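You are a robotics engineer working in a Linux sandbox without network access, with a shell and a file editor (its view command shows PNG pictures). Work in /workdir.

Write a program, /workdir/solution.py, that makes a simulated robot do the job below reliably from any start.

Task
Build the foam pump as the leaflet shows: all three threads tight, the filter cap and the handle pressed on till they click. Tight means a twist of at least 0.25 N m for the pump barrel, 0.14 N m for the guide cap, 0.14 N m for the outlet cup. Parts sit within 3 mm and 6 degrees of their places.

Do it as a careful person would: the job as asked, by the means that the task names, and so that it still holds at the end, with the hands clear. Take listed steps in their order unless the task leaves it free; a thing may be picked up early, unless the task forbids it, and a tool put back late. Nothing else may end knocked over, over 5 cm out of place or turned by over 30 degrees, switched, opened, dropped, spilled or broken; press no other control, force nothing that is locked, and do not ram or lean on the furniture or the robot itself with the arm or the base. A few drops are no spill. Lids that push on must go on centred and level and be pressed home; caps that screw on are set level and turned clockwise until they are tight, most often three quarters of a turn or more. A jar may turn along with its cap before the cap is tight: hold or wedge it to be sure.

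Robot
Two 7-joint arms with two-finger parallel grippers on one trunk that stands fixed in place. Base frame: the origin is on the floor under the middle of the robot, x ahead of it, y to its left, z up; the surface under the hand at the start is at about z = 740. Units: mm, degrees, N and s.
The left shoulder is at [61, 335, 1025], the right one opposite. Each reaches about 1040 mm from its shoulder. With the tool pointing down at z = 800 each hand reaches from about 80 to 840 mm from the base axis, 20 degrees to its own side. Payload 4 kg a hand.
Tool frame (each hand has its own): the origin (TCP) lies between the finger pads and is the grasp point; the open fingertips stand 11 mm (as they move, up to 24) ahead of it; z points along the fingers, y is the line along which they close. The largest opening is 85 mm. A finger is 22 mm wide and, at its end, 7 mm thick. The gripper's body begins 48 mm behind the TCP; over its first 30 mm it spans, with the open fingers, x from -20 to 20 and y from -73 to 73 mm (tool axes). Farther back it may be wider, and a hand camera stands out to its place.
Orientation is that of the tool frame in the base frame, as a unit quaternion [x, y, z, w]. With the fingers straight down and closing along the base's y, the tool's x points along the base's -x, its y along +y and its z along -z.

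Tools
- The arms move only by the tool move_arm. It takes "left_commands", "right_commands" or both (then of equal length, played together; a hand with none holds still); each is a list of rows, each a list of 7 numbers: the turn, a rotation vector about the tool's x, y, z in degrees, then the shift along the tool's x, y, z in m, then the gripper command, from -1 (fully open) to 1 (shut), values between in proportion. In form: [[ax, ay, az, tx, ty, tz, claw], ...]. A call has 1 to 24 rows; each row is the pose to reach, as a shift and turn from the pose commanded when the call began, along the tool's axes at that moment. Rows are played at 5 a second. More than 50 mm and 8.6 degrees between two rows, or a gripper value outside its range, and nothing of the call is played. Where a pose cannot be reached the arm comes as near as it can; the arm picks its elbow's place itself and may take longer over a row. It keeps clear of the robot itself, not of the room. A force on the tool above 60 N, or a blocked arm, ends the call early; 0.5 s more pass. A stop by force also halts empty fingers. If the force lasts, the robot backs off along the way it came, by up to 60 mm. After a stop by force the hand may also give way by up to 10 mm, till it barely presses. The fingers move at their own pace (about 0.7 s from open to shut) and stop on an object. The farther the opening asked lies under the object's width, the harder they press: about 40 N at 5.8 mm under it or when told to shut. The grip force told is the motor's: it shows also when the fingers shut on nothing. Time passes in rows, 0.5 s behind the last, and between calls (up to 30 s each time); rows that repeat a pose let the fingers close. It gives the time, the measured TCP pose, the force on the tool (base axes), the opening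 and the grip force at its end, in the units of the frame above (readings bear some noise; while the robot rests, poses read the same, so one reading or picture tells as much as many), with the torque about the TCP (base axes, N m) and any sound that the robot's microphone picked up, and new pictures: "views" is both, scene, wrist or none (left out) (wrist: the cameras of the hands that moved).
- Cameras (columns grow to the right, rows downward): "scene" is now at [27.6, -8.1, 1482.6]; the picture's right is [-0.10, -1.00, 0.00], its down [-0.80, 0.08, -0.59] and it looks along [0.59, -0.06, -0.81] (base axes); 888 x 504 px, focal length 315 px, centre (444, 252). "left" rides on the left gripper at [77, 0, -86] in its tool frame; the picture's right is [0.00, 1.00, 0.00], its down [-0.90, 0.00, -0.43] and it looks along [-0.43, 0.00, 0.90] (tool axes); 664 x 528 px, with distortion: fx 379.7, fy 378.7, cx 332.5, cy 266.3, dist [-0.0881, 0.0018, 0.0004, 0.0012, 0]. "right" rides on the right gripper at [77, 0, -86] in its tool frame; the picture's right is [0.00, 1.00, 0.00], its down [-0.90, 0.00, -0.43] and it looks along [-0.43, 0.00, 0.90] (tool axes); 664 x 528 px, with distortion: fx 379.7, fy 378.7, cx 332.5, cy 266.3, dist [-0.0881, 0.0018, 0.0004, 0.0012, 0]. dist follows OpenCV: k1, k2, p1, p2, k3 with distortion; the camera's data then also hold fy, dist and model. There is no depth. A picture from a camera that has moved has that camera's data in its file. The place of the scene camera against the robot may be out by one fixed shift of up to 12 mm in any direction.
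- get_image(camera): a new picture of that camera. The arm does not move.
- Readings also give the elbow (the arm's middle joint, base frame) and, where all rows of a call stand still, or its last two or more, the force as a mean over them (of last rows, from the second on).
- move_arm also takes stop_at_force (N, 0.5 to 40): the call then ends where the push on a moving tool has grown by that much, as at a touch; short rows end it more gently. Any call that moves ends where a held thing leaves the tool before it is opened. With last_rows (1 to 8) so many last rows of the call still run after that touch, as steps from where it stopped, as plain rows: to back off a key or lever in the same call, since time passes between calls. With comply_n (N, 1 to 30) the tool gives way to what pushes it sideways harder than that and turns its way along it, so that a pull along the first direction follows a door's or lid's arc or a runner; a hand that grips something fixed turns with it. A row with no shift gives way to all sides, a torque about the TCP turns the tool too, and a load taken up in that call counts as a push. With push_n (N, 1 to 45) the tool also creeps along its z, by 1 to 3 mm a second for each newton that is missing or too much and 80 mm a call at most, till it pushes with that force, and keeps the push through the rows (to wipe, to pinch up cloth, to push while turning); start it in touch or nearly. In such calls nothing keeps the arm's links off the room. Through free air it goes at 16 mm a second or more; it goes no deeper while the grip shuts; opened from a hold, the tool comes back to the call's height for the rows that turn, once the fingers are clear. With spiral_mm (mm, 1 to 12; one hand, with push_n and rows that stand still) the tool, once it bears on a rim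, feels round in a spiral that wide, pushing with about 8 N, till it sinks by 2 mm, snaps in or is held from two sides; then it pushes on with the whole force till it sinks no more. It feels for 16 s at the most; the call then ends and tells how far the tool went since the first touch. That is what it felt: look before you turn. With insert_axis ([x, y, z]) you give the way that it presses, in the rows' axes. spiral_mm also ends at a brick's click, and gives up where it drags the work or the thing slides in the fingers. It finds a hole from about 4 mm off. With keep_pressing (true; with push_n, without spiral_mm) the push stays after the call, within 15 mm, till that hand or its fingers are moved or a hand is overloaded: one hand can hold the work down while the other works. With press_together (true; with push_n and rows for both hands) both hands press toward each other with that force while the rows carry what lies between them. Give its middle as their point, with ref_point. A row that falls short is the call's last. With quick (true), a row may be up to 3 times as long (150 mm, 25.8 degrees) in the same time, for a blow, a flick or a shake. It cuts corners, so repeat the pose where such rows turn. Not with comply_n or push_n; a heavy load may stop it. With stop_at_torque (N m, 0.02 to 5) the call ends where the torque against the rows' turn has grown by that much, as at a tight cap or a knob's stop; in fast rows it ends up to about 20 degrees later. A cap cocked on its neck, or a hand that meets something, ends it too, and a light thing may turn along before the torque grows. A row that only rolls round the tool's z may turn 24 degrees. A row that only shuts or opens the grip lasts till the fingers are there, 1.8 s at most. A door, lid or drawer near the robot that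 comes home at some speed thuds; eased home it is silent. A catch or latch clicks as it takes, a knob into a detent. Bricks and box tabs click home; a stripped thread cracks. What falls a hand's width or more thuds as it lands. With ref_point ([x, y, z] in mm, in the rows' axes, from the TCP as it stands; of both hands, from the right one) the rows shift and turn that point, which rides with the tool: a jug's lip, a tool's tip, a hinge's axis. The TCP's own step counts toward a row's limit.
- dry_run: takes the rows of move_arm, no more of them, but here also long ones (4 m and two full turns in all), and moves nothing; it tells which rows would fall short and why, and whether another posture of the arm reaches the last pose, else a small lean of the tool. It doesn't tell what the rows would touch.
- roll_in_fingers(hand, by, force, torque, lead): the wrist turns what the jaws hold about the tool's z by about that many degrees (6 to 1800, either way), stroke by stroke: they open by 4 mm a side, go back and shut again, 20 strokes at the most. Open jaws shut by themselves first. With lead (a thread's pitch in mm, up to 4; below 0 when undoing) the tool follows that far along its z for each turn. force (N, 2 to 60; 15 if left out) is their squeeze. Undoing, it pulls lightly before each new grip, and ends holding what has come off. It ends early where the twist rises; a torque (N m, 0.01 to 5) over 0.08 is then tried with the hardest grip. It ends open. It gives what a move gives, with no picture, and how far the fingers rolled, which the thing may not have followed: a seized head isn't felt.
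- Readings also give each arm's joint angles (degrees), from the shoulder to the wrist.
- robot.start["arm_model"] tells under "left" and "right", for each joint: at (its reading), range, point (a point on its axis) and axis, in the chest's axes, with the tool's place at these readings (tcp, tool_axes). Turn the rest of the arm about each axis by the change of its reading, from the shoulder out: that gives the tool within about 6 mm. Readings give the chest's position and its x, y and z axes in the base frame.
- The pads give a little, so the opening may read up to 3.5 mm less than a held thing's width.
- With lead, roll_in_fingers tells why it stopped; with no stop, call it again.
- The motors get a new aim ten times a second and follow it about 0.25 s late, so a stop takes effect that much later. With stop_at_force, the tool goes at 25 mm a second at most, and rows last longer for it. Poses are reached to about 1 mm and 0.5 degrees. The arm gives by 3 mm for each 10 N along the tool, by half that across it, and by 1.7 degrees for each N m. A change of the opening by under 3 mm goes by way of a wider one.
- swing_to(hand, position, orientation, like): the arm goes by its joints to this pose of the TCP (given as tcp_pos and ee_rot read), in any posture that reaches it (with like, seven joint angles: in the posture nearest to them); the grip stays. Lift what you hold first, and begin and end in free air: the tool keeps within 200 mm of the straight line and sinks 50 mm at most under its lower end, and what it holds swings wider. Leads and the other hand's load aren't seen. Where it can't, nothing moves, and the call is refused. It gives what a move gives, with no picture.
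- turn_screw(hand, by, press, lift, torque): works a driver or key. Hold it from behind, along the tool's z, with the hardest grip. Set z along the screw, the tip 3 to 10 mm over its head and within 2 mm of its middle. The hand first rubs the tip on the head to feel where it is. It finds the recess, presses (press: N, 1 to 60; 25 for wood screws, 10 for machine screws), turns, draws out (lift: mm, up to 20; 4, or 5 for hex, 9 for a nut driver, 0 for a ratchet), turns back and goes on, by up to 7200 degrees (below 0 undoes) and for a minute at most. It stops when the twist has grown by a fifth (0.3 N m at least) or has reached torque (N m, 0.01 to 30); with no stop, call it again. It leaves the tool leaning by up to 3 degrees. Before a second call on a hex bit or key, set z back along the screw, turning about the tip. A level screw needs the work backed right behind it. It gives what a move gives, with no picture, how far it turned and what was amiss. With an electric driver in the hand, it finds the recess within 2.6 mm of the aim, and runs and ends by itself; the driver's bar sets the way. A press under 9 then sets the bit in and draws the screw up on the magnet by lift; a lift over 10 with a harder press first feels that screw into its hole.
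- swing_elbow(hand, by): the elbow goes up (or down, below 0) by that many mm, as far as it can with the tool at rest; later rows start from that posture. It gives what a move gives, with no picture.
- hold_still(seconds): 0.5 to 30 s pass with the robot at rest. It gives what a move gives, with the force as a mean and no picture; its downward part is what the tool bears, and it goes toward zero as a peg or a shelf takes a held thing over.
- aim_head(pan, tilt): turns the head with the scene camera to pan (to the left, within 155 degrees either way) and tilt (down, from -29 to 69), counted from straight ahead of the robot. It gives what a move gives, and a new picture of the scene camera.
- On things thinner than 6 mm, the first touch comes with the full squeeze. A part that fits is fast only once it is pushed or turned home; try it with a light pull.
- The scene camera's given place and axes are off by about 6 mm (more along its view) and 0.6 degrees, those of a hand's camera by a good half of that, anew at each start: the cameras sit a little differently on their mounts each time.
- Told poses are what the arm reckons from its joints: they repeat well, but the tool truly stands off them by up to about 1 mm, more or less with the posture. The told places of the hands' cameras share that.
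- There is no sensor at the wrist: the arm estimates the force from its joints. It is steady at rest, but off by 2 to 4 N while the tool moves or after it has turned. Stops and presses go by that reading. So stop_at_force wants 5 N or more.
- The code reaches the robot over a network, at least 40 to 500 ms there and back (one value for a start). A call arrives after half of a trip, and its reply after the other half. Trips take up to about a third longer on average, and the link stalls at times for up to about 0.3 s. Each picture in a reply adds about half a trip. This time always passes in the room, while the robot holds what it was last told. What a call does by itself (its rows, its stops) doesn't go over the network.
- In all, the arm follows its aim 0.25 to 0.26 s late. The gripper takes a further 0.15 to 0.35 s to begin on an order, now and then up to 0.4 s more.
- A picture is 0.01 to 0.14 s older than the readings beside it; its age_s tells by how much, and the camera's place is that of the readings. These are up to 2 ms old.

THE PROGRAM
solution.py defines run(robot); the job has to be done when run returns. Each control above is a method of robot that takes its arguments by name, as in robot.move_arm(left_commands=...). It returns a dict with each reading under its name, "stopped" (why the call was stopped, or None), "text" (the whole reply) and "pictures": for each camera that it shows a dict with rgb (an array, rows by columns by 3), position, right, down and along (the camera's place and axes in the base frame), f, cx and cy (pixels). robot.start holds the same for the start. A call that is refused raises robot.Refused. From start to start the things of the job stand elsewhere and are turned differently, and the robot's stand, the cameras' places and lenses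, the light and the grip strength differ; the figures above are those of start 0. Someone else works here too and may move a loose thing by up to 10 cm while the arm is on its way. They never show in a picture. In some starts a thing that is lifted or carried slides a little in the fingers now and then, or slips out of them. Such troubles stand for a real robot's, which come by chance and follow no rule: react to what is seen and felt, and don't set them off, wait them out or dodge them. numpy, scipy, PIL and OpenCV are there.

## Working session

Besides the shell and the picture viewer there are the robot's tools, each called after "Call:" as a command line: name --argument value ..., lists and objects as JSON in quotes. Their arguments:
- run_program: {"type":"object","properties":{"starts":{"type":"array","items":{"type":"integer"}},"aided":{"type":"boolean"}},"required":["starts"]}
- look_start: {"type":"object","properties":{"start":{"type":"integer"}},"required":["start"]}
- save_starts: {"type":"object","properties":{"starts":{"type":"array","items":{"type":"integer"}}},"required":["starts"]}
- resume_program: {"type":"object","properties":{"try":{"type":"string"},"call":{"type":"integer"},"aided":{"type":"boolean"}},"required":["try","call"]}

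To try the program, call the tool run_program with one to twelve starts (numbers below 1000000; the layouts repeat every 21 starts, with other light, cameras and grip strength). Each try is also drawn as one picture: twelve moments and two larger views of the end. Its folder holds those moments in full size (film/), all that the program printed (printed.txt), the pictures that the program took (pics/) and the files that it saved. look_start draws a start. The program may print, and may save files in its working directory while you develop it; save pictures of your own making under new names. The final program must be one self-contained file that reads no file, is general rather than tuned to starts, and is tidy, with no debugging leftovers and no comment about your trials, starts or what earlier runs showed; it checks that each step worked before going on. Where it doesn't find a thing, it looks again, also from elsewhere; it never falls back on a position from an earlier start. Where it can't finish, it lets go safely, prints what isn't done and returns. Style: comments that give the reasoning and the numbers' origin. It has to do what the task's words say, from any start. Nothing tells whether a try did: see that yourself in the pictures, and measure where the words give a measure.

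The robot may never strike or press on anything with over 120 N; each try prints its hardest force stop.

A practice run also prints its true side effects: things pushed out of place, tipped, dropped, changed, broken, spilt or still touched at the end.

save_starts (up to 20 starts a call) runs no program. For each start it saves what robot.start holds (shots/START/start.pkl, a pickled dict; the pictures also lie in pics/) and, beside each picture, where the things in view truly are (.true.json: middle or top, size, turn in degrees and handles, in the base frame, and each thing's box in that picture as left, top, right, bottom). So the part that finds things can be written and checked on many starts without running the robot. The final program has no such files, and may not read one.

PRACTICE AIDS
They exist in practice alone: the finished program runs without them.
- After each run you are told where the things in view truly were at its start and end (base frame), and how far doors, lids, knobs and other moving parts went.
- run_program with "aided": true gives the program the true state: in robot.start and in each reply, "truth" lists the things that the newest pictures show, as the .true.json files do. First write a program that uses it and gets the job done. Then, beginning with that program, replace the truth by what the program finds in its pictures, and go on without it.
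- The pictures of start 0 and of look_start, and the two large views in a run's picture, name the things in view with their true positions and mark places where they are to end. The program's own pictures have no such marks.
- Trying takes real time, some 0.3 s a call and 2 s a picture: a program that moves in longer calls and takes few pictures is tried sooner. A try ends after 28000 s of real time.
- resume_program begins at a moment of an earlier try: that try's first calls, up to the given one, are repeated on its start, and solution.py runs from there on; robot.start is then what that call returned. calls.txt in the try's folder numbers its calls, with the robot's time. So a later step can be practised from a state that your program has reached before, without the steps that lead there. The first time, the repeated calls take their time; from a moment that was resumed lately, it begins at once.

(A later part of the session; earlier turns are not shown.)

```bash
cd /workdir/dev; cat p4_arm.py p5_bench.py
```

```text
# -------------------------------------------------------------------------------------- arms

OPEN = 85.0
WRIST = 310  # from the TCP back to the wrist's centre, by the arm's model
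REACH = 722  # upper arm and forearm add up to 735; the rest keeps the elbow bent


class Arm:
    """One arm: its readings, what it can reach, and its moves between poses of the base frame.
    held is the part in the fingers, and hold that part's pose in the tool frame."""

    def __init__(self, robot, name):
        self.robot, self.name, self.side = robot, name, 1 if name == "left" else -1
        self.shoulder = robot.start["chest position"] + np.array([61.0, 335.0 * self.side, 0.0])
        self.opening, self.held, self.hold, self.snapped = OPEN, None, None, False
        self.read(robot.start)
        self.aim = self.at
        self.camera = inverse(self.at) @ told_pose(robot.start["pictures"][name])

    def read(self, reply):
        self.reply = reply
        self.at = pose(reply[self.name + "_tcp_pos"], Rotation.from_quat(reply[self.name + "_ee_rot"]).as_matrix())
        self.width = reply[self.name + "_grip_width"]
        # A catch snaps as it takes and pops as it comes off.
        heard = str(reply.get("heard"))
        if "snap" in heard or "pop" in heard:
            self.snapped = heard.rfind("snap") > heard.rfind("pop")
        if self.held and ("left the tool" in str(reply["stopped"]) or self.width < self.held.kind.width - 6):
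            self.held.lose(self.at[:3, 3], fell=True)
            self.held, self.aim = None, self.at
            raise Trouble("it slipped out of the fingers")

    def bearing(self, point):
        return heading(point - self.shoulder)

    def angles(self, tool):
        """Yaw, tilt and lean, the yaw counted on the side to which this wrist is free to turn."""
        yaw, tilt, lean = Rotation.from_matrix(tool[:3, :3] @ FINGERS_DOWN).as_euler("ZYX", degrees=True)
        return np.array([self.side * ((self.side * yaw + 70) % 360 - 70), tilt, lean])

    def stretch(self, tool):
        return length(tool[:3, 3] - WRIST * tool[:3, 2] - self.shoulder)

    def reaches(self, tool):
        """The last joint is at its limit with the camera on the shoulder's side, so the yaw keeps
        15 degrees off that. A wrist within 330 mm of the shoulder would fold the arm up."""
        yaw = self.angles(tool)[0]
        wound = self.side * (yaw - self.bearing(tool[:3, 3] - WRIST * tool[:3, 2]))
        return 330 < self.stretch(tool) <= REACH + 0.1 and 15 <= wound <= 300 and -50 < self.side * yaw < 275

    def within_reach(self, tool):
        """The pose, drawn level towards the shoulder as far as need be."""
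        x, y, z = tool[:3, 3] - WRIST * tool[:3, 2] - self.shoulder
        excess = np.hypot(x, y) - np.sqrt(max(REACH ** 2 - z ** 2, 0))
        return shifted(tool, -max(excess, 0) * unit(np.array([x, y, 0.0])))

    def between(self, start, end):
        """Poses from start to end, a row apart. 44 mm and 7.5 degrees keep under the rows' limits;
        a load goes slower, so that it is not flung should it slip."""
        first = self.angles(start)
        change = self.angles(end) - first
        if abs(change[0]) > 345:
            change[0] -= 360 * np.sign(change[0])
        shift = end[:3, 3] - start[:3, 3]
        count = 1 + int(max(length(shift) / (22 if self.held else 44), length(change) / 7.5))
        return [pose(start[:3, 3] + t * shift, attitude(*(first + t * change))) for t in np.arange(1, count + 1) / count]

    def play(self, poses, **options):
        """Run through the poses, 24 to a call. False if the arm was stopped or fell short."""
        claw = float(np.clip(1 - 2 * self.opening / OPEN, -1, 1))
        for first in range(0, len(poses), 24):
            moves = [inverse(self.aim) @ tool for tool in poses[first:first + 24]]
            rows = [[*Rotation.from_matrix(move[:3, :3]).as_rotvec(degrees=True), *move[:3, 3] / 1000, claw]
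                    for move in moves]
            self.read(self.robot.move_arm(**{self.name + "_commands": np.array(rows).tolist()}, **options))
            whole = not self.reply["stopped"] and not any("out of reach" in key for key in self.reply)
            self.aim = poses[first:first + 24][-1] if whole and "push_n" not in options else self.at
            if not whole:
                return False
        return True

    def feel_down(self, tool):
        """Go straight to a pose at 12 mm a second, until something pushes back with 7 N."""
        count = 1 + int(length(tool[:3, 3] - self.aim[:3, 3]) / 2.5)
        way = [shifted(tool, share * (self.aim - tool)[:3, 3]) for share in np.linspace(1, 0, count + 1)[1:]]
        return self.play(way + way[-1:], stop_at_force=7)

    def glide(self, *corners, **options):
        """Move through free air and come to rest. Rows count from the pose last commanded, which
        is not told; the reading scatters round it by 0.3 mm, so the reckoning moves halfway to it."""
        poses = [self.aim]
        for corner in corners:
            for waypoint in self.between(poses[-1], corner):
                poses += self.between(poses[-1], self.within_reach(waypoint))
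        if not self.play(poses[1:] + poses[-1:], **options):
            raise Trouble(f"the {self.name} arm did not get there: {self.reply['stopped'] or 'out of reach'}")
        off = inverse(self.aim) @ self.at
        share = 0.5 if length(off[:3, 3]) < 1.3 else 0.9
        self.aim = self.aim @ nudge(share * np.r_[off[:3, 3], Rotation.from_matrix(off[:3, :3]).as_rotvec(degrees=True)])

    def settle(self, tool):
        """Go to a pose as exactly as the joints allow: they do not follow steps under 0.5 mm."""
        for _ in range(3):
            if length((self.at - tool)[:3, 3] / (0.6, 0.6, 1.2)) < 1:
                return
            self.glide(tool)

    def swing(self, tool):
        """Go by the joints to the usual posture, elbow up and out, whichever way the wrist is wound."""
        self.read(self.robot.swing_to(hand=self.name, position=tool[:3, 3].tolist(), like=[-15, 10, -35, 83, 6, 90, 150],
                                      orientation=Rotation.from_matrix(tool[:3, :3]).as_quat().tolist()))
        self.aim = self.at

    def grip(self, opening):
        self.opening = opening
        self.play([self.aim])

    def roll(self, by, torque):
        """Screw what stands between the fingers. How far they rolled, and whether the twist was reached."""
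        self.read(self.robot.roll_in_fingers(hand=self.name, by=by, force=15, torque=torque, lead=PITCH if by > 0 else -PITCH))
        self.aim, self.opening = self.at, self.width
        return abs(self.reply["fingers rolled"]), "rose to the torque" in str(self.reply["stopped"])

    def look(self):
        """A picture with the readings of the same moment."""
        self.glide(views="wrist")
        return View(self.reply["pictures"][self.name], self.at @ self.camera, placed(hand_solid(self.width), self.at))

    def load(self):
        """What it holds, as a solid."""
        return placed(self.held.kind.solid, self.at @ self.hold) if self.held else []

    def cloud(self):
        """Points over the hand and what it holds, in the tool frame."""
        if self.held is None:
            return hand_cloud(round(self.opening))
        return np.vstack([hand_cloud(round(self.held.kind.width)), carry(self.hold, self.held.kind.shape.skin(8))])


# --------------------------------------------------------------------------------- the bench

class Bench:
    """What is known of the things on the table, and the hands' ways over them."""

    def __init__(self, robot):
        self.robot, self.arms = robot, [Arm(robot, "left"), Arm(robot, "right")]
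        self.parts = leaflet_steps()
        self.table, self.base, self.board, self.leaflet = TABLE, None, None, []
        self.parked = set()

    def pump(self):
        """The base with all that is fitted to it."""
        return placed(BASE, self.base) + [(part.kind.shape, part.at) for part in self.parts if part.fitted]

    def obstacles(self, but=None):
        fixtures = [placed(solid, at) for solid, at in ((BASE, self.base), (BOARD, self.board)) if at is not None]
        parts = [(part.kind.shape, part.at) for part in self.parts
                 if part.at is not None and part is not getattr(but, "itself", None)]
        return sum(fixtures, []) + parts + self.leaflet

    def floor(self, points):
        """The height of the surface under each point."""
        heights = np.full(len(points), self.table)
        for block, at, top in ((PLATE, self.base, PLATE_TOP), (PLANK, self.board, BOARD_TOP)):
            if at is not None:
                heights[block.gap(carry(inverse(at), points) * (1, 1, 0)) <= 0] += top
        return heights

    def above(self, arm, tool, least=0):
        """The pose, raised till the hand and its load are 12 mm off all that is known, and that
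        much over the table."""
        cloud, obstacles = arm.cloud(), self.obstacles(arm.held)
        lift = max(self.table + least - carry(tool, cloud)[:, 2].min(), 0)
        while lift < 300 and gap(obstacles, carry(arm.within_reach(shifted(tool, UP * lift)), cloud)) < 12:
            lift += 6
        return shifted(tool, UP * lift)

    def travel(self, arm, tool):
        """Up, across and down, with the other arm out of the way. An empty hand crosses above the
        tallest part, wherever that may have been put meanwhile. A load is carried low, from where
        a fall does least harm: just over the height of the small parts, and up over what is known."""
        for other in self.arms:
            if other is not arm and other not in self.parked:
                self.park(other)
        self.parked.discard(arm)
        near = length(tool[:2, 3] - arm.aim[:2, 3]) < 70 and length(arm.angles(tool) - arm.angles(arm.aim)) < 20
        least = 0 if near else FILTER_CAP.shape.height + 5 if arm.held else PISTON.shape.height + 20
        way = [arm.aim] + arm.between(arm.aim, tool)
        heights = maximum_filter1d([self.above(arm, waypoint, least)[2, 3] for waypoint in way], 3)
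        way = [shifted(waypoint, UP * (z - waypoint[2, 3])) for waypoint, z in zip(way, heights)]
        # The arm runs a row behind, so the two corners are repeated or they would be cut.
        arm.glide(way[0], *way, way[-1], tool)

    def park(self, arm):
        """High up at the near corner of the table."""
        others = set(self.parked)
        self.parked = set(self.arms)
        self.travel(arm, pose((380, 520 * arm.side, self.table + 360), attitude(50 * arm.side)))
        self.parked = others | {arm}

    def move_base(self, frame):
        for part in self.parts:
            if part.seated:
                part.at = frame @ inverse(self.base) @ part.at
        self.base = frame


# ----------------------------------------------------------------------------- finding things

# Parts give an evidence of 0.6 to 0.85. From afar, other things and shadows may give up to 0.5;
# from near by, where the place is known, the bare table gives under 0.2.
SIGHTED, PRESENT = 0.5, 0.38


def level_frame(at):
    """An upright frame at a thing's foot, its x towards where the thing leans."""
    return pose(at[:3, 3], turn(heading(at[:3, 2])))


class Finder(Bench):
    def patches(self, views, colour, coat, ways, others, room, anywhere=False):
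        """Poses, in any of these ways and with that much room, at which the colour fills a coat of
        points: on the table, or anywhere also on the plate and the board. The best filled come first."""
        field = spots(4)
        flat = field.reshape(-1, 3)
        flat[:, 2] = self.floor(flat)
        standing = [(shape, at) for shape, at in others if shape not in (PLATE, PLANK)]
        free = (gaps(standing, flat + 8 * UP) > room) & (anywhere | (flat[:, 2] == self.table))
        seen = [free & view.sees(flat + 8 * UP, others) for view in views]
        coat = coat[np.linspace(0, len(coat) - 1, 23).astype(int)]
        found = []
        for way in ways:
            way = shifted(way, -carry(way, coat).mean(axis=0) * (1, 1, 0))
            share = np.zeros(len(flat))
            for view, visible in zip(views, seen):
                share[visible] += sample(view.colour(colour), view.project(flat[visible, None] + carry(way, coat))).mean(axis=1)
            share = cv2.GaussianBlur((share / np.maximum(sum(seen), 1)).reshape(field.shape[:2]), (0, 0), 0.7)
            peaks = np.flatnonzero((share == maximum_filter(share, 5)) & (share > 0.08))
            peaks = peaks[np.argsort(-share.flat[peaks])][:max(3, 20 // len(ways))]
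            found += [(share.flat[i], shifted(way, flat[i])) for i in peaks]
        return [at for _, at in sorted(found, key=lambda entry: -entry[0])]

    def judge(self, views, kind, guesses, others):
        """The best of the guesses at a part's pose, and the evidence for it, colour included. From afar
        the cameras disagree by up to 10 mm, so each view shifts a guess for itself; the nearer counts more."""
        shifts, tried = grid(11, 1.2), []
        for guess in guesses:
            skin = carry(guess, kind.shape.skin(8))
            weights = np.array([view.sees(skin, others).mean() / view.pixel_size(skin[0]) ** 2 for view in views])
            useful = np.flatnonzero(weights > weights.max() / 8)
            fits = [best_frame([view], kind.solid, [guess], shifts, others, favour=tint(view, kind, guess, others, shifts))
                    for view in (views[i] for i in useful)]
            if fits:
                # A quarter of a part seen from 400 mm weighs 0.2; less than that is too little to go by.
                weights = weights[useful] / max(weights[useful].sum(), 0.2)
                tried.append((weights @ [score for _, score in fits], weights, useful, [at for at, _ in fits]))
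        best = (0, None)
        for _, weights, useful, poses in sorted(tried, key=lambda entry: -entry[0])[:12]:
            scores = weights * [evidence(views[i], kind, at, others) * tint(views[i], kind, at, others)[0]
                                for i, at in zip(useful, poses)]
            best = max(best, (scores.sum(), poses[scores.argmax()]), key=lambda entry: entry[0])
        return best

    def sight(self, views, part):
        """Place a part at the best of the patches of its colour, if it shows there. One that fell
        may lie in any way."""
        if part.kind is SEAL and not part.fell and self.sight_board(views, part):
            return True
        kind, others = part.kind, self.obstacles(part)
        ways = kind.ways() if part.fell else [pose()]
        guesses = self.patches(views, kind.colour, kind.coat, ways, others, min(kind.width / 2, 12) - 3, part.fell)
        score, at = self.judge(views, kind, guesses[:120], others)
        note("sight", kind.name, score, at, part=part)
        part.at = at if score > SIGHTED else None
        return part.at is not None

    def sight_board(self, views, seal):
        """Find the seal at the rails' height, and the board under it."""
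        before, self.board = self.board, None
        others = self.obstacles(seal)
        score, at = self.judge(views, SEAL, self.patches(views, SEAL.colour, SEAL.coat, [pose(UP * RAIL_TOP)], others, 25), others)
        self.board = before
        if score < SIGHTED:
            return False
        frames = turned(shifted(at, -UP * RAIL_TOP), range(0, 360, 2))
        view = min(views, key=lambda view: view.pixel_size(at[:3, 3]) / (view.sees(carry(at, SEAL.coat), others).mean() + 0.01))
        board, fit = best_frame([view], BOARD, frames, grid(4.5, 1.5), others + placed(SEAL.solid, at))
        note("sight", SEAL.name, score, at, fit, part=seal)
        if fit < 0.27:
            return False
        self.board, seal.at = board, shifted(pose(board[:3, 3]), UP * RAIL_TOP)
        return True

    def sight_base(self, views):
        """Find the slate plate round the middle station, then its yaw, then which end is which."""
        others, station, found = self.leaflet, [(STATIONS[MIDDLE], pose())], []
        guesses = self.patches(views, "slate", Turned.circle(42, PLATE_TOP, 5)[0], [pose()], others, 40, anywhere=True)
        for view in views:
            centres = [best_frame([view], station, [pose((*guess[:2, 3], self.table))], grid(30, 1.5), others) for guess in guesses]
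            for centre, score in sorted(centres, key=lambda entry: -entry[1])[:2]:
                frame, _ = best_frame([view], BASE, turned(centre, range(0, 360, 3)), grid(2, 2), others, blur=1)
                for frame in turned(frame, (0, 180)):
                    frame, fit = refine([view], BASE, frame, [3, 3, 0, 0, 0, 3], others)
                    whole = view.sees(carry(frame, PLATE.edges(None, 5)[0] + 3 * UP), others).mean()
                    found.append((fit * min(whole / 0.8, 1), frame))
        fit, frame = max(found, key=lambda entry: entry[0], default=(0, None))
        note("sight base", fit, frame)
        if fit < 0.42:
            return False
        self.move_base(frame)
        return True

    def lookouts(self, near, arms):
        """Arms and poses to look from: over a thing's last place from two sides, then all over the
        table. The camera sees best what is 40 mm beyond the TCP."""
        places = [(x, y) for y in (390, 130, -130, -390) for x in (450, 720)]
        stops = [(near[:2], 35), (near[:2], 125)] if near is not None else []
        stops += [(place, wound) for wound in (35, 150) for place in places]
        for (x, y), wound in stops:
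            point = np.array([x, y, self.table + 230])
            arm = min(arms, key=lambda arm: length(arm.shoulder - point))
            axes = attitude(max(arm.side * arm.bearing(point) + wound, -40) * arm.side)
            yield arm, self.above(arm, pose(point + 40 * axes[:, 0], axes))

    def look_round(self, sight, near, arms):
        """Look from one place after another till sight, given the latest views, succeeds."""
        views = []
        for arm, tool in self.lookouts(near, arms):
            if arm.held is None:
                arm.opening = OPEN
            self.travel(arm, tool)
            views.append(arm.look())
            views[-1].own += arm.load()
            if sight(views[-3:]):
                return True
        return False

    def find(self, part):
        return self.look_round(lambda views: self.sight(views, part), part.last, self.arms)

    def measure(self, part, view):
        """Place a part that lies within 14 mm of where it is thought to be. False if it is not there."""
        kind, others, shifts, found = part.kind, self.obstacles(part), grid(14, 0.8), []
        # After a fall it may lean on something, and from afar its two ends look alike.
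        free = [2, 2, 1, 2, 2, 3] if part.fell else [2, 2, 0, 0, 0, 0]
        for at in [part.at] + [kind.flipped(part.at)] * (part.fell and not kind.either_way):
            middle = pose(carry(at, UP * kind.shape.height / 2), level_frame(at)[:3, :3])
            solid = placed(kind.solid, inverse(middle) @ at)
            frames = turned(middle, steps(15, 3) if askew(at) else [0])
            # Its shadow has an outline too, so its colour counts, but little: the hand may shade it.
            frame, _ = best_frame([view], solid, frames, shifts, others, favour=0.8 + 0.2 * tint(view, kind, at, others, shifts))
            frame, fit = refine([view], solid, frame, free, others)
            found.append((evidence(view, kind, frame @ solid[0][1], others), fit, frame @ solid[0][1]))
        score, fit, at = max(found, key=lambda entry: entry[0])
        note("measure", kind.name, score, at, part=part, fit=fit, view=view, solid=placed(kind.solid, at), others=others)
        if score < PRESENT:
            return False
        part.at = at
        return True

    def measure_seated(self, part, view):
        """Place a part that is on its seat: upright at any height, or else cocked. False if it is not there."""
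        kind, seat, others = part.kind, part.seat(self.base), self.obstacles(part)
        found = []
        for tilts, shifts, free in (([0], steps(1.5, 0.25)[:, None] * UP, [0.4, 0.4, 1, 0, 0, 0]),
                                    ([9, 20], grid(4, 1), [2, 2, 2, 3, 3, 0])):
            at, _ = best_frame([view], kind.solid, part.perches(self.base, tilts), shifts, others)
            at, fit = refine([view], kind.solid, at, free, others)
            found.append((evidence(view, kind, at, others) * (0.7 + 0.3 * tint(view, kind, at, others)[0]), at))
            note("seated", kind.name, found[-1][0], inverse(seat) @ at, part=part, fit=fit, view=view, solid=placed(kind.solid, at), others=others, at=at)
            if kind is MARBLE or found[0][0] > SIGHTED and (at - seat)[2, 3] < part.slack + HOME:
                break
        score, part.at = max(found, key=lambda entry: entry[0])
        return score > PRESENT

    def measure_base(self, view, others, height=0.0):
        """Place the base, and with it all that is fitted, if it is within 8 mm of its last place."""
        solid = placed(self.pump(), inverse(self.base))
        frame, _ = best_frame([view], solid, turned(self.base, steps(4.5, 1.5)), grid(8, 1), others)
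        frame, fit = refine([view], solid, frame, [2, 2, height, 0, 0, 1.5], others)
        note("base", frame, fit=fit, view=view, solid=placed(solid, frame), others=others)
        if fit < 0.35:
            return False
        self.move_base(frame)
        return True

    def missed(self, view, but):
        """The loose parts that a view should show in full, and does not."""
        gone = []
        for part in self.parts:
            if part.at is not None and part is not but and not part.seated:
                others = self.obstacles(part)
                if view.sees(carry(part.at, part.kind.shape.skin(8)), others).mean() > 0.95:
                    _, score = best_frame([view], part.kind.solid, [part.at], grid(14, 1), others)
                    note("neighbour", part.kind.name, score, quiet=score > 0.35)
                    gone += [part] * (score < 0.25)
        return gone

    def survey(self):
        """Calibrate the hands' cameras and find everything, from high above."""
        shots, views = {}, []
        for arm in self.arms:
            shots[arm] = [(arm.reply["pictures"][arm.name], arm.at)]
            arm.swing(pose((420, 260 * arm.side, self.table + 390), attitude(5 * arm.side)))
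        for arm in self.arms:
            for tool in (arm.aim, pose((600, 280 * arm.side, self.table + 360), attitude(15 * arm.side, -15))):
                arm.glide(tool)
                arm.look()
                shots[arm].append((arm.reply["pictures"][arm.name], arm.at))
            self.park(arm)
            arm.camera = calibrate([picture for picture, _ in shots[arm]], arm.camera)
            views += [View(picture, at @ arm.camera, placed(hand_solid(OPEN), at)) for picture, at in shots[arm]]
        if not any(self.sight_leaflet(pan, views) for pan in (0, 25, -25)):
            raise Trouble("the leaflet, which the hands must keep clear of, is nowhere to be seen")
        if not (self.sight_base(views) or self.look_round(self.sight_base, None, self.arms)):
            raise Trouble("the base is nowhere to be seen")
        # From near by, the base's size in the picture tells the table's height.
        arm, tool = next(self.lookouts(self.base[:3, 3], self.arms))
        self.travel(arm, shifted(tool, -60 * UP))
        if self.measure_base(arm.look(), [], height=3):
            self.table = self.base[2, 3]
        # What is found cannot be taken for something else, so the plainest parts come first.
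        for part in sorted(self.parts, key=lambda part: (part.kind in (PISTON, FILTER), -part.kind.shape.radius)):
            self.sight(views, part)
        for part in self.parts:
            if part.at is None:
                self.find(part)

    def sight_leaflet(self, pan, views):
        """Find the leaflet at the back of the table with the head's camera; the hands' views correct it."""
        picture = self.robot.aim_head(pan=pan, tilt=50)["pictures"]["scene"]
        scene = View(picture, told_pose(picture))
        frames = turned(pose((850, 0, self.table)), steps(24, 4))
        frame, score = best_frame([scene], SHEET, frames, grid(300, 7), blur=2)
        frame, _ = best_frame([scene] + views, SHEET, turned(frame, steps(4, 1)), grid(30, 2), blur=1)
        note("leaflet", score, frame)
        self.leaflet = placed(LEAFLET, frame)
        return score > SIGHTED
```

```bash
cd /workdir/dev; cat p6_plan.py; cat mk.py hook.py
```

```text
# --------------------------------------------------------------------------------- the grips

ROOM = 18  # the fingers come down this much wider than the part
TILTS = (0, -10, 10, -19, 19, -27, 30, -35, 45, 55, 70)  # beyond -35 the camera would meet the table


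def lowest_corner(tool, opening):
    """The height of the fingertips' lowest corner."""
    return carry(tool, np.array([[x, 0, finger_tip(opening)] for x in (-11, 11)]))[:, 2].min()


def holds(kind, tilt):
    """Poses of a part in the tool frame with the tool tilted against its axis, the firmest first.
    The hold's middle may move towards a corner of the pads, to keep that corner off something."""
    axes = attitude(0, tilt)
    places = sorted(itertools.product((0, -4, 4, -7, 7), np.arange(kind.depth, 1.4, -1.0)),
                    key=lambda place: 0.4 * abs(place[0]) - place[1])
    return [inverse(pose(UP * kind.grip - axes @ (across, 0, finger_tip(kind.width) - depth), axes))
            for across, depth in places]


def tool_for(foot, yaw, lie, hold):
    """The tool's pose, at this yaw, that puts the held part's foot there with its axis tilted by lie."""
    return pose(foot, turn(yaw, lie)) @ inverse(hold)


class Plan:
    """A way to move a part: the arm, the tool's pose for the grip, and how the part is put down.
    No foot stands for its seat."""

    def __init__(self, arm, grasp, yaw, foot=None, lie=0):
        self.arm, self.grasp, self.yaw, self.foot, self.lie = arm, grasp, yaw, foot, lie


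class Planner(Finder):
    def clear(self, tool, opening, obstacles):
        """Whether the hand is free of the table and all things, also on the last of its way down."""
        cloud = carry(tool, hand_cloud(round(opening)))
        return cloud[:, 2].min() > self.table and gap(obstacles, np.vstack([cloud, cloud + 25 * UP])) > 3.5

    def grasps(self, part, arms):
        """(cost, arm, yaw, the tool's tilt, the part's in the same sense) of each way to come at a
        part, the easiest first. After a failure another side is preferred."""
        if askew(part.at):
            ways = [(heading(part.at[:3, 2]) + back, sense * slant(part.at)) for back, sense in ((0, 1), (180, -1))]
        else:
            ways = [(yaw, 180 * round(slant(part.at) / 180)) for yaw in range(0, 360, 15)]
        found, liked = [], 30 + 50 * (part.failures % 3)
        for arm, (yaw, lie), tilt in itertools.product(arms, ways, TILTS):
            tool = pose(carry(part.at, UP * part.kind.grip), attitude(yaw, tilt))
            tool = tool @ pose(UP * (part.kind.depth - finger_tip(part.kind.width)))
            if arm.reaches(tool) and arm.reaches(shifted(tool, 40 * UP)):
                cost = abs(tilt) + arm.stretch(tool) / 25 + abs(arm.side * arm.angles(tool)[0] - liked) / 25
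                found.append((cost, arm, yaw, tilt, lie))
        return sorted(found, key=lambda grasp: grasp[0])

    def grasp_pose(self, part, yaw, tilt, lie, obstacles, rest=None):
        """The tool's pose and the hold of a grasp that is free, and that keeps the fingertips off
        the table also with the part set down in rest."""
        kind, floor = part.kind, self.floor(part.at[None, :3, 3])[0]
        options = [(tool_for(part.at[:3, 3], yaw, lie, hold), hold) for hold in holds(kind, tilt - lie)
                   if rest is None or lowest_corner(rest @ inverse(hold), kind.width) > 0.9]
        for tool, hold in [option for option in options if lowest_corner(option[0], kind.width) > floor + 0.9][:8]:
            if (self.clear(tool, kind.width + ROOM, obstacles)
                    and gap(obstacles, carry(tool, hand_cloud(round(kind.width)))) > 1.5
                    and gap(part.solid(), carry(tool, hand_cloud(round(kind.width + ROOM)))) > 3):
                return tool, hold
        return None, None

    def yaw_at(self, arm, part, hold, near, foot=None, lie=0):
        """A yaw at which the arm reaches that place, else the part's seat, with the hand clear."""
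        obstacles, options = self.obstacles(part), []
        rise, rim = (part.rise + 21, part.rim + 4) if foot is None else (30, 0)
        for yaw in arm.side * np.arange(-45, 275, 15):
            tool = tool_for(part.seat(self.base)[:3, 3] if foot is None else foot, yaw, lie, hold)
            if arm.reaches(tool) and arm.reaches(shifted(tool, rise * UP)):
                options.append((abs(yaw - near) / 15 + max(arm.stretch(tool) - 600, 0) / 15, yaw, tool))
        for _, yaw, tool in sorted(options, key=lambda option: option[0]):
            lift = max(self.table + rim - lowest_corner(tool, part.kind.width), 0)
            if self.clear(shifted(tool, lift * UP), part.kind.width + 12, obstacles):
                return yaw
        return None

    def plan_fit(self, part, arms):
        """Straight into the seat. The part goes in upright also from a tilted tool, which reaches
        farther; the seal is too flat to be held so."""
        limit = 5 if part.kind is SEAL else 30 if part.kind is MARBLE else 19
        obstacles, hopeless = self.obstacles(part), set()
        for _, arm, yaw, tilt, lie in self.grasps(part, arms):
            if abs(lie) > 25 or abs(tilt - lie) > limit or (arm, tilt) in hopeless:
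                continue
            tool, hold = self.grasp_pose(part, yaw, tilt, lie, obstacles)
            if tool is not None:
                there = self.yaw_at(arm, part, hold, arm.angles(tool)[0])
                if there is not None:
                    return Plan(arm, tool, there)
                hopeless.add((arm, tilt))
        return None

    def free_spots(self, part, room):
        """Bare places on the table, those first that lie on the part's way to the base."""
        places = np.array([(x, y, self.table) for x in range(340, 761, 30) for y in range(-420, 421, 30)], float)
        bare = gaps(self.obstacles(part), places + 8 * UP)
        way = length(places - part.at[:3, 3]) + 1.2 * length(places - self.base[:3, 3]) - 4 * np.minimum(bare, room + 60)
        return [places[i] for i in way.argsort() if bare[i] > room]

    def plan_stand(self, part, arms):
        """To a free spot, upright and where an arm can take it on to its seat. The tool can turn a
        part by about 100 degrees, so one that is upside down is first laid on its side."""
        kind, obstacles = part.kind, self.obstacles(part)
        side = min(kind.shape.rests(), key=lambda rest: abs(slant(rest) - 90))
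        places = self.free_spots(part, kind.shape.radius + 45)[:60]
        useful = functools.cache(lambda i: self.plan_fit(part.moved_to(pose(places[i])), self.arms) is not None)
        for rest in [pose()] + [side] * (slant(part.at) > 110):
            options = []
            for (cost, arm, yaw, tilt, lie), sense in itertools.product(self.grasps(part, arms), (1, -1)):
                after = (tilt - lie + sense * slant(rest) + 180) % 360 - 180
                if -38 < after < 76 and (sense == 1 or askew(rest)):
                    options.append((cost + abs(after) / 2, arm, yaw, tilt, lie, sense * slant(rest)))
            hopeless = set()
            for _, arm, yaw, tilt, lie, after in sorted(options, key=lambda option: option[0]):
                if (arm, tilt, lie, after) in hopeless:
                    continue
                tool, hold = self.grasp_pose(part, yaw, tilt, lie, obstacles, pose(rest[:3, 3], turn(0, after)))
                if tool is None:
                    continue
                for i, place in enumerate(places):
                    there = self.yaw_at(arm, part, hold, arm.angles(tool)[0], place + rest[:3, 3], after)
                    if there is not None and useful(i):
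                        return Plan(arm, tool, there, place + rest[:3, 3], after)
                hopeless.add((arm, tilt, lie, after))
        return None

    def plan(self, part, arms, aside):
        plan = None if aside else self.plan_fit(part, arms)
        plan = plan or self.plan_stand(part, arms)
        if plan is None:
            part.lose(part.at[:3, 3], fell=True)
            raise Trouble("no hand can get at it where it seems to be")
        return plan
# usage: mk.py dev [run call] [x.py] | final
import sys,glob,pickle,base64,zlib,re
src=''.join(open(f).read() for f in sorted(glob.glob('/workdir/dev/p[0-9]_*.py')))
args=sys.argv[2:];extra=''.join(open(a).read() for a in args if a.endswith('.py'));args=[a for a in args if not a.endswith('.py')];res=''
if sys.argv[1]=='final':
    open('/workdir/solution.py','w').write(re.sub(r'(?m)^ *note\(.*\n','',src));sys.exit()
if args:
    L=pickle.load(open(glob.glob(f'/workdir/runs/{args[0]}*/log.pkl')[0],'rb'));call=int(args[1])
    st=[e for e in L if e.get('note') and e['call']<=call][-1]['state'];st['call']=call
    res=base64.b64encode(zlib.compress(pickle.dumps(st))).decode()
open('/workdir/solution.py','w').write(src+open('/workdir/dev/hook.py').read()+f"\nRESUME={res!r}\n"+extra)


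# ======================= development hook (not part of the final program) =======================
import pickle, time, base64, zlib
np.set_printoptions(suppress=True, precision=1, linewidth=220)
DEV = dict(calls=0, log=[], tiles=[], clock=0, truth=[], text=[])


def overlay(view, solid, others=(), size=200, label='', pad=14):
    P, D = view.outline(solid, others, spacing=3)
    uv = view.project(P if len(P) else np.array([at[:3, 3] for _, at in solid]))
    c = (uv.min(0) + uv.max(0)) / 2; h = max((uv.max(0) - uv.min(0)).max() / 2 + pad, 45); s = size / (2 * h)
    M = np.array([[s, 0, size / 2 - s * c[0]], [0, s, size / 2 - s * c[1]]])
    im = cv2.warpAffine((255 * (view.rgb / 255) ** .75).astype(np.uint8), M, (size, size), flags=cv2.INTER_CUBIC)
    for p in (uv - c) * s + size / 2: cv2.circle(im, (int(p[0] * 8), int(p[1] * 8)), 4, (255, 0, 255), -1, cv2.LINE_AA, 3)
    im = np.ascontiguousarray(im[::-1, ::-1]); cv2.putText(im, label, (3, 14), 0, .45, (255, 255, 0)); return im


def snapshot(job):
    return copy.deepcopy(dict(table=job.table, base=job.base, board=job.board,
                parts=[{k: getattr(p, k) for k in ('at', 'last', 'fell', 'seated', 'fitted', 'failures')} for p in job.parts],
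                leaflet=[(s.low, s.high, at) for s, at in job.leaflet], parked=[a.name for a in job.parked],
                arms=[dict(camera=a.camera, aim=a.aim, opening=a.opening, hold=a.hold, shoulder=a.shoulder, snapped=a.snapped, at=a.at, width=a.width,
                           held=job.parts.index(a.held) if a.held else None) for a in job.arms]))


def restore(job, st):
    job.table, job.base, job.board = st['table'], st['base'], st['board']
    job.leaflet = [(Block(a, b), at) for a, b, at in st['leaflet']]
    for p, d in zip(job.parts, st['parts']): p.__dict__.update(d)
    for a, d in zip(job.arms, st['arms']):
        a.__dict__.update(d); a.held = None if d['held'] is None else job.parts[d['held']]
    job.parked = {a for a in job.arms if a.name in st['parked']}


def fmt(v):
    if isinstance(v, np.ndarray) and v.shape == (4, 4):
        return f'{v[:3, 3]}' + (f'/{slant(v):.0f}@{heading(v[:3, 2]):.0f}' if slant(v) > .5 else f'y{heading(v[:3, 0]):.0f}')
    return f'{v:.2f}' if isinstance(v, float) else str(np.asarray(v)) if isinstance(v, list) else str(v)


def note(tag, *values, fit=None, view=None, solid=None, others=(), job=None, part=None, arm=None, at=None, quiet=False):
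    text = ' '.join(fmt(v) for v in values) + (f' fit={fit:.2f}' if fit is not None else '')
    if arm is not None and arm.held: part, at = arm.held, arm.at @ arm.hold if at is None else at
    elif part is not None:
        at = at if at is not None else next((v for v in values if isinstance(v, np.ndarray) and v.shape == (4, 4)), solid[0][1] if solid else part.at)
    if part is not None and at is not None:
        mid = carry(at, UP * part.kind.shape.height / 2)
        c = [t for t in DEV['truth'] if t['name'] == part.kind.name]
        if c:
            t = min(c, key=lambda t: length(t['centre'] - mid)); text += f" ERR {mid - t['centre']} z{t['foot_top_z'][0]:.0f} t{t['tilt']} y{t['yaw']:.0f}"
    if not quiet: DEV['text'].append(f"[{DEV['calls']}|{DEV['clock']:.0f}s] {tag} {text}")
    if view is not None and solid:
        DEV['tiles'].append(overlay(view, solid, others, label=f"{DEV['calls']} {tag} {fit:.2f}"))
    DEV['log'].append(dict(note=tag, call=DEV['calls'], state=snapshot(DEV['job']) if 'job' in DEV else None, values=text, raw=values, at=at))


_print = print
def print(*a, **k):
    line = f"[{DEV['calls']}|{DEV['clock']:.0f}s] !! " + ' '.join(map(str, a)); DEV['text'].append(line); _print(line[:160])


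class Proxy:
    def __init__(self, robot):
        self._r, self.start, self.Refused = robot, robot.start, robot.Refused
        self.keep('start', {}, robot.start)

    def keep(self, name, kw, reply):
        r = dict(reply)
        r['pictures'] = {k: {**p, 'rgb': cv2.imencode('.png', p['rgb'])[1]} for k, p in (reply.get('pictures') or {}).items()}
        DEV['log'].append(dict(name=name, kw=kw, reply=r, call=DEV['calls']))
        DEV['clock'] = reply.get('clock', DEV['clock'])
        if reply.get('heard'): DEV['text'].append(f"[{DEV['calls']}] heard {reply['heard']}")
        if reply.get('truth'):
            names = {t['name'] for t in reply['truth']}
            DEV['truth'] = list(reply['truth']) + [t for t in DEV['truth'] if t['name'] not in names]

    def __getattr__(self, name):
        def call(**kw):
            DEV['calls'] += 1
            reply = getattr(self._r, name)(**kw)
            self.keep(name, kw, reply)
            return reply
        return call


_run, _init = run, Job.__init__
def init(self, robot):
    _init(self, robot); DEV['job'] = self
    if RESUME:
        restore(self, DEV['st']); self.survey = lambda: None
        for a in self.arms: a.read(robot.start)
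    if 'experiment' in globals(): self.build = lambda: experiment(self, robot)
Job.__init__ = init


def run(robot):
    import traceback
    robot = Proxy(robot)
    try:
        if RESUME:
            st = DEV['st'] = pickle.loads(zlib.decompress(base64.b64decode(RESUME)))
            DEV['calls'] = st['call']
            fake = dict(rgb=None, position=[0, 0, 0], right=[1, 0, 0], down=[0, 1, 0], along=[0, 0, 1])
            robot.start = {'chest position': [0, 0, 1025], **robot.start, 'pictures': dict(left=fake, right=fake)}
        _run(robot)
    except Exception:
        DEV['text'].append(traceback.format_exc()); _print(traceback.format_exc()[-700:])
    finally:
        pickle.dump(DEV['log'], open('log.pkl', 'wb'))
        open('notes.txt', 'w').write('\n'.join(DEV['text']) + '\n')
        tiles = DEV['tiles']
        for k in range(0, len(tiles), 40):
            t = tiles[k:k + 40]; t += [t[0] * 0] * (-len(t) % 8)
            cv2.imwrite(f'tiles{k // 40}.png', np.vstack([np.hstack(t[i:i + 8]) for i in range(0, len(t), 8)])[..., ::-1])
        _print('cpu', round(time.process_time()))
```

```bash
cd /workdir/dev; cat p7_steps.py
```

```text
# ----------------------------------------------------------------------------------- the job

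class Job(Planner):
    def vantage(self, arm, tool, solid):
        """From where to look at what the tool is to take: the fingertips 20 mm over its top, and
        the camera nearly above it, so that a doubt about the height hardly moves it sideways."""
        arm.opening = OPEN
        rise = max(top(solid) + 20 - lowest_corner(tool, OPEN), 45)
        return self.above(arm, shifted(tool, UP * rise - 30 * tool[:3, 0] * (1, 1, 0)))

    def pick(self, part, aside):
        """Look at a part from near by, and grip it."""
        kind, plan = part.kind, self.plan(part, self.arms, aside)
        arm = plan.arm
        self.travel(arm, self.vantage(arm, plan.grasp, part.solid()))
        view = arm.look()
        if not self.measure(part, view):
            part.lose(part.at[:3, 3])
            raise Trouble("it is not where it was")
        for other in self.missed(view, part):
            other.lose(other.at[:3, 3])
            raise Trouble(f"the {other.kind.name} near it has been moved")
        plan = self.plan(part, [arm], aside)
        note("plan", kind.name, arm.name, arm.angles(plan.grasp), plan.yaw, plan.foot, plan.lie)
        arm.opening = kind.width + ROOM
        over = shifted(plan.grasp, UP * (top(part.solid()) + 4 - lowest_corner(plan.grasp, kind.width)))
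        self.travel(arm, over)
        arm.settle(arm.within_reach(over))
        if not arm.play(arm.between(arm.aim, plan.grasp) + [plan.grasp], stop_at_force=9):
            arm.glide(shifted(arm.aim, 30 * UP))
            raise Trouble("the fingers met something")
        arm.settle(plan.grasp)
        # 9 mm under its width is past the full squeeze.
        arm.grip(max(kind.width - 9, 0))
        note("grip", kind.name, arm.width, arm.reply[arm.name + "_gripper_force"], arm.reply[arm.name + "_wrist_force"])
        if abs(arm.width - kind.width + 1) > 3.5:
            arm.grip(kind.width + ROOM)
            arm.glide(over)
            part.lose(part.at[:3, 3], fell=True)
            raise Trouble("the fingers did not close on it")
        # The pads centre it and lay its axis between them.
        hold = inverse(arm.at) @ part.at
        lie = np.degrees(np.arctan2(hold[0, 2], hold[2, 2]))
        arm.hold = pose(carry(hold, UP * kind.grip) * (1, 0, 1), turn(0, lie)) @ pose(-UP * kind.grip)
        arm.held, part.seated = part, False
        for each in self.arms:
            each.snapped = False
        return plan

    def measure_hold(self, arm, view):
        """See how the part sits in the fingers. The grip is known better than one picture can show
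        it, so the part is taken to have slid only if that fits the picture clearly better."""
        kind = arm.held.kind
        grip = arm.at @ pose(carry(arm.hold, UP * kind.grip))
        solid = placed(kind.solid, inverse(grip) @ arm.at @ arm.hold)
        firm, fit = refine([view], solid, grip, [0.3, 0.3, 0.5, 0, 0.2, 0])
        frames = [grip @ pose(rotation=turn(0, tilt)) for tilt in steps(0 if kind is MARBLE else 21, 3)]
        slid, _ = best_frame([view], solid, frames, grid(14, 0.8, grip[:3, 0], grip[:3, 2]))
        slid, better = refine([view], solid, slid, [2, 0.3, 2, 0, 2, 0])
        frame = slid if better > fit + 0.08 else firm
        note("hold", kind.name, inverse(grip) @ firm, inverse(grip) @ slid, better, arm=arm, at=frame @ solid[0][1], fit=fit, view=view, solid=placed(solid, frame))
        arm.hold = inverse(arm.at) @ frame @ solid[0][1]

    def check_base(self, arm, view, others):
        """Place the base from this view, or else look for it."""
        if not self.measure_base(view, others):
            if not self.look_round(self.sight_base, self.base[:3, 3], [arm] if arm.held else self.arms):
                raise Trouble("the base is nowhere to be seen")
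            raise Trouble("the base is not where it was")

    def insert(self, arm, part, yaw, offset):
        """Take the held part into its seat, aiming off by offset in the tool's axes, and let it go."""
        kind = part.kind
        # The hand stops a little beyond the seat, so that the load does not hide it from the camera.
        tool = tool_for(part.seat(self.base)[:3, 3], yaw, 0, arm.hold)
        beyond = -(kind.shape.radius + 20) * unit(tool[:3, 0] * (1, 1, 0))
        self.travel(arm, self.above(arm, shifted(tool, beyond + UP * (part.rise + 14))))
        view = arm.look()
        self.measure_hold(arm, view)
        self.check_base(arm, view, arm.load())
        yaw = self.yaw_at(arm, part, arm.hold, yaw)
        if yaw is None:
            raise Trouble("it cannot be taken to its seat as it is held")
        tool = tool_for(part.seat(self.base)[:3, 3], yaw, 0, arm.hold) @ pose((*offset, 0))
        # Where the fingers cannot follow it down, it is let go just over the rim.
        short = max(self.table + part.rim + 1.2 - lowest_corner(tool, kind.width), 0)
        entry = shifted(tool, UP * max(part.rise + 4, short))
        self.travel(arm, entry)
        arm.settle(entry)
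        bottom = shifted(tool, UP * (short or -1.5))
        arm.feel_down(bottom)
        note("insert", kind.name, short, (arm.at - tool)[:3, 3], arm.reply[arm.name + "_wrist_force"], arm.reply.get("heard"), arm=arm)
        if (arm.at - tool)[2, 3] > max(short, part.slack) + 3.5:
            arm.glide(shifted(arm.aim, UP * (entry - arm.aim)[2, 3]))
            raise Trouble("it does not go in")
        self.let_go(arm, 12)
        part.at, part.seated, part.fell = shifted(part.seat(self.base), UP * part.slack), True, False

    def let_go(self, arm, room):
        width, arm.held = arm.held.kind.width, None
        arm.grip(width + room)

    def set_down(self, arm, part, foot, yaw, lie):
        """Put the held part on the table, having looked how it sits in the fingers."""
        tool = tool_for(foot, yaw, lie, arm.hold)
        self.travel(arm, self.above(arm, shifted(tool, 20 * UP)))
        self.measure_hold(arm, arm.look())
        tool = tool_for(foot, yaw, lie, arm.hold)
        self.travel(arm, shifted(tool, 8 * UP))
        arm.feel_down(shifted(tool, -UP))
        part.at = pose(foot, turn(yaw, lie))
        self.let_go(arm, ROOM)
        self.rise(arm, part)

    def rise(self, arm, part):
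        """Draw the open fingers straight up off a part."""
        arm.glide(shifted(arm.aim, UP * max(top(part.solid()) + 10 - lowest_corner(arm.aim, arm.opening), 5)))

    def move(self, part, aside=False):
        """Take a part to its seat, or to a free place from where that can be done."""
        plan = self.pick(part, aside)
        arm = plan.arm
        if plan.foot is not None:
            return self.set_down(arm, part, plan.foot, plan.yaw, plan.lie)
        # The closest fits leave 0.5 mm, about the error of a look, which is largest along the tool's x.
        for offset in ((0, 0), (0, 0), (-0.9, 0), (0.9, 0), (0, -0.9), (0, 0.9)):
            try:
                self.insert(arm, part, plan.yaw, offset)
                return self.rise(arm, part)
            except Trouble as trouble:
                if arm.held is None:
                    if part.at is None and length((arm.at - part.seat(self.base))[:2, 3]) < 70:
                        part.try_seat(self.base)
                    raise
                print(f"{part.kind.name}: {trouble}")
        raise Trouble("it is put down for a new grip")

    def put_away(self, arm):
        """Stand the held part on a free spot, or else put it back as it was."""
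        part, near = arm.held, arm.angles(arm.at)[0]
        for place in self.free_spots(part, part.kind.shape.radius + 45)[:60]:
            yaw = self.yaw_at(arm, part, arm.hold, near, place)
            if yaw is not None:
                return self.set_down(arm, part, place, yaw, 0)
        yaw = heading(part.at[:3, 2]) if askew(part.at) else near
        sense = 1 if arm.reaches(tool_for(part.at[:3, 3], yaw, slant(part.at), arm.hold)) else -1
        self.set_down(arm, part, part.at[:3, 3], yaw + 90 * (1 - sense), sense * slant(part.at))

    def over_seat(self, part, height, tilts=(0,)):
        """The nearer arm, and its pose with the fingers' ends at that height over a part's seat."""
        point = carry(part.seat(self.base), UP * height)
        arm = min(self.arms, key=lambda arm: length(arm.shoulder - point))
        yaw = arm.bearing(point) + arm.side * (55 + 50 * (part.failures % 3))
        tools = [pose(point, attitude(yaw, tilt)) for tilt in tilts]
        return arm, next((tool for tool in tools if arm.reaches(tool)), tools[-1])

    def inspect(self, part):
        """Look at a part on its seat and place it. Returns how far its top is above where it belongs."""
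        arm = min(self.arms, key=lambda arm: (arm in self.parked, length(arm.at[:3, 3] - part.at[:3, 3])))
        tool = pose(part.at[:3, 3], attitude(arm.angles(arm.aim)[0]))
        stack = [(shape, at) for shape, at in self.pump() if length((at - part.at)[:2, 3]) < 10 and shape is not PLATE]
        self.travel(arm, self.vantage(arm, tool, part.solid() + stack))
        view = arm.look()
        self.check_base(arm, view, part.solid())
        seat = part.seat(self.base)
        if not self.measure_seated(part, view):
            part.lose(seat[:3, 3], fell=True)
            raise Trouble("it does not sit in its seat")
        return top(part.solid()) - top(placed(part.kind.solid, seat))

    def press(self, part):
        """Press a part down with the fingertips: a ring on both sides, anything else in its middle.
        A catch is pressed harder and harder till it clicks. The tool gives way sideways meanwhile,
        or it would shove the light base about."""
        kind = part.kind
        arm, tips = self.over_seat(part, kind.shape.height, tilts=(0, -10, -19))
        arm.opening = kind.width - 10 if kind in (SEAL, BUFFER) else 0
        tool = tips @ pose(-UP * finger_tip(arm.opening))
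        over = shifted(tool, UP * (max(top(part.solid()), self.table + part.mouth) + 6 - tips[2, 3]))
        self.travel(arm, shifted(over, 6 * UP))
        arm.settle(arm.within_reach(over))
        arm.feel_down(shifted(tool, -2 * UP))
        arm.snapped = any(each.snapped for each in self.arms)
        for push in (14, 20, 30) if part.clicks and (arm.at - tool)[2, 3] < part.slack + HOME else ():
            arm.play([arm.aim] * 10, push_n=push, comply_n=1.5, insert_axis=(-UP @ arm.aim[:3, :3]).tolist())
            note("press", push, (arm.at - tool)[:3, 3], arm.reply[arm.name + "_wrist_force"], arm.reply.get("heard"), part=part)
            if arm.snapped:
                break
        arm.glide(shifted(arm.aim, UP * ((over - arm.aim)[2, 3] + 20)))

    def screw(self, part, height):
        """Run a part that stands so much too high down its thread with a light twist, then tighten it."""
        kind = part.kind
        arm, tips = self.over_seat(part, kind.grip - kind.depth + (part.slack + np.clip(height, 0, part.slack)) / 2)
        tool = tips @ pose(-UP * finger_tip(kind.width))
        for other in self.parts:
            if other.at is not None and not other.seated and any(
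                    gap(other.solid(), carry(sweep, hand_cloud(round(kind.width + ROOM)))) < 8
                    for sweep in turned(tool, range(0, 360, 15))):
                self.move(other, aside=True)
                raise Trouble(f"the {other.kind.name} stood where the hand has to turn")
        arm.opening = kind.width + ROOM
        over = shifted(tool, UP * (kind.shape.height - kind.grip + kind.depth + 4))
        self.travel(arm, over)
        arm.settle(arm.within_reach(over))
        if not arm.play(arm.between(arm.aim, tool) + [tool], stop_at_force=9):
            arm.glide(over)
            raise Trouble("the fingers met something")

        def roll(by, torque):
            # The hand wanders by a millimetre or two in a call, so it is centred again for each.
            arm.settle(pose((*tool[:2, 3], arm.at[2, 3]), attitude(arm.angles(arm.at)[0])))
            rolled, stopped = arm.roll(by, torque)
            note("roll", kind.name, by, torque, rolled, stopped, (arm.at - tool)[:3, 3], part=part)
            return rolled, stopped

        try:
            # A call ends after about a minute, which is some 800 degrees.
            total = 0
            for _ in range(3):
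                rolled, stopped = roll(1200, 0.1)
                total += rolled
                if stopped:
                    break
            else:
                part.seated = False
                raise Trouble("its thread does not take")
            if height - PITCH * total / 360 > HOME:
                roll(-total - 30, 0.3)
                raise Trouble("it jams on its thread and is turned back")
            # The wrist's reading of the twist is rough, so well over the least is asked. Weak fingers
            # may slip before that, or the base turn along: hence the short strokes, and a second aim.
            if not any(roll(18, torque)[1] for torque in [part.twist + 0.14] * 2 + [part.twist + 0.07] * 2):
                raise Trouble("it does not get tight")
        finally:
            arm.grip(kind.width + ROOM)
            self.rise(arm, part)
            # Rolling may leave the wrist wound either way. The swing can sink by 50 mm.
            high = arm.within_reach(pose((*tool[:2, 3], self.table + 340), attitude(arm.angles(tool)[0])))
            arm.glide(pose(high[:3, 3], attitude(arm.angles(arm.aim)[0])))
            arm.swing(high)

    def fasten(self, part):
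        """Make a seated part fast, and see that it is home. A thread must start level; anything
        else that hangs on the way is helped down."""
        height = self.inspect(part)
        if part.twist and height < part.slack + HOME:
            self.screw(part, height)
            height = self.inspect(part)
        elif part.clicks or height > HOME and not part.twist and part.kind is not MARBLE:
            self.press(part)
            height = self.inspect(part)
        if height > HOME:
            part.seated, part.fell = False, True
            raise Trouble(f"it stands {height:.0f} mm too high")
        if part.clicks and not any(arm.snapped for arm in self.arms):
            raise Trouble("it does not click")
        part.at, part.fitted = part.seat(self.base), True

    def advance(self, part):
        """One more step with a part, from whatever state it is in."""
        for arm in self.arms:
            if arm.held:
                self.put_away(arm)
        for other in self.parts:
            if other.at is None and (other is part or other.last is not None):
                found, other.last = self.find(other), None
                if other is part and not found:
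                    part.try_seat(self.base)
                    raise Trouble("it is nowhere on the table")
        if not part.seated:
            self.move(part)
        if part.seated:
            self.fasten(part)

    def build(self):
        self.survey()
        for part in self.parts:
            for _ in range(12):
                note("step", part.kind.name, job=self)
                try:
                    self.advance(part)
                except (Trouble, self.robot.Refused) as trouble:
                    print(f"{part.kind.name}: {trouble}")
                    part.failures += 1
                if part.fitted:
                    break
            else:
                raise Trouble(f"the {part.kind.name} could not be fitted")

    def finish(self):
        """Put down what is held and take the hands away."""
        for arm in self.arms:
            try:
                if arm.held:
                    self.put_away(arm)
                if arm not in self.parked:
                    self.park(arm)
            except (Trouble, self.robot.Refused) as trouble:
                print(f"The {arm.name} hand stays where it is: {trouble}")


def run(robot):
    job = Job(robot)
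    try:
        job.build()
    except (Trouble, robot.Refused) as trouble:
        print(f"Given up: {trouble}.")
    job.finish()
    missing = [part.kind.name for part in job.parts if not part.fitted]
    print("Not fitted: " + ", ".join(missing) if missing else "The pump is built.")
```

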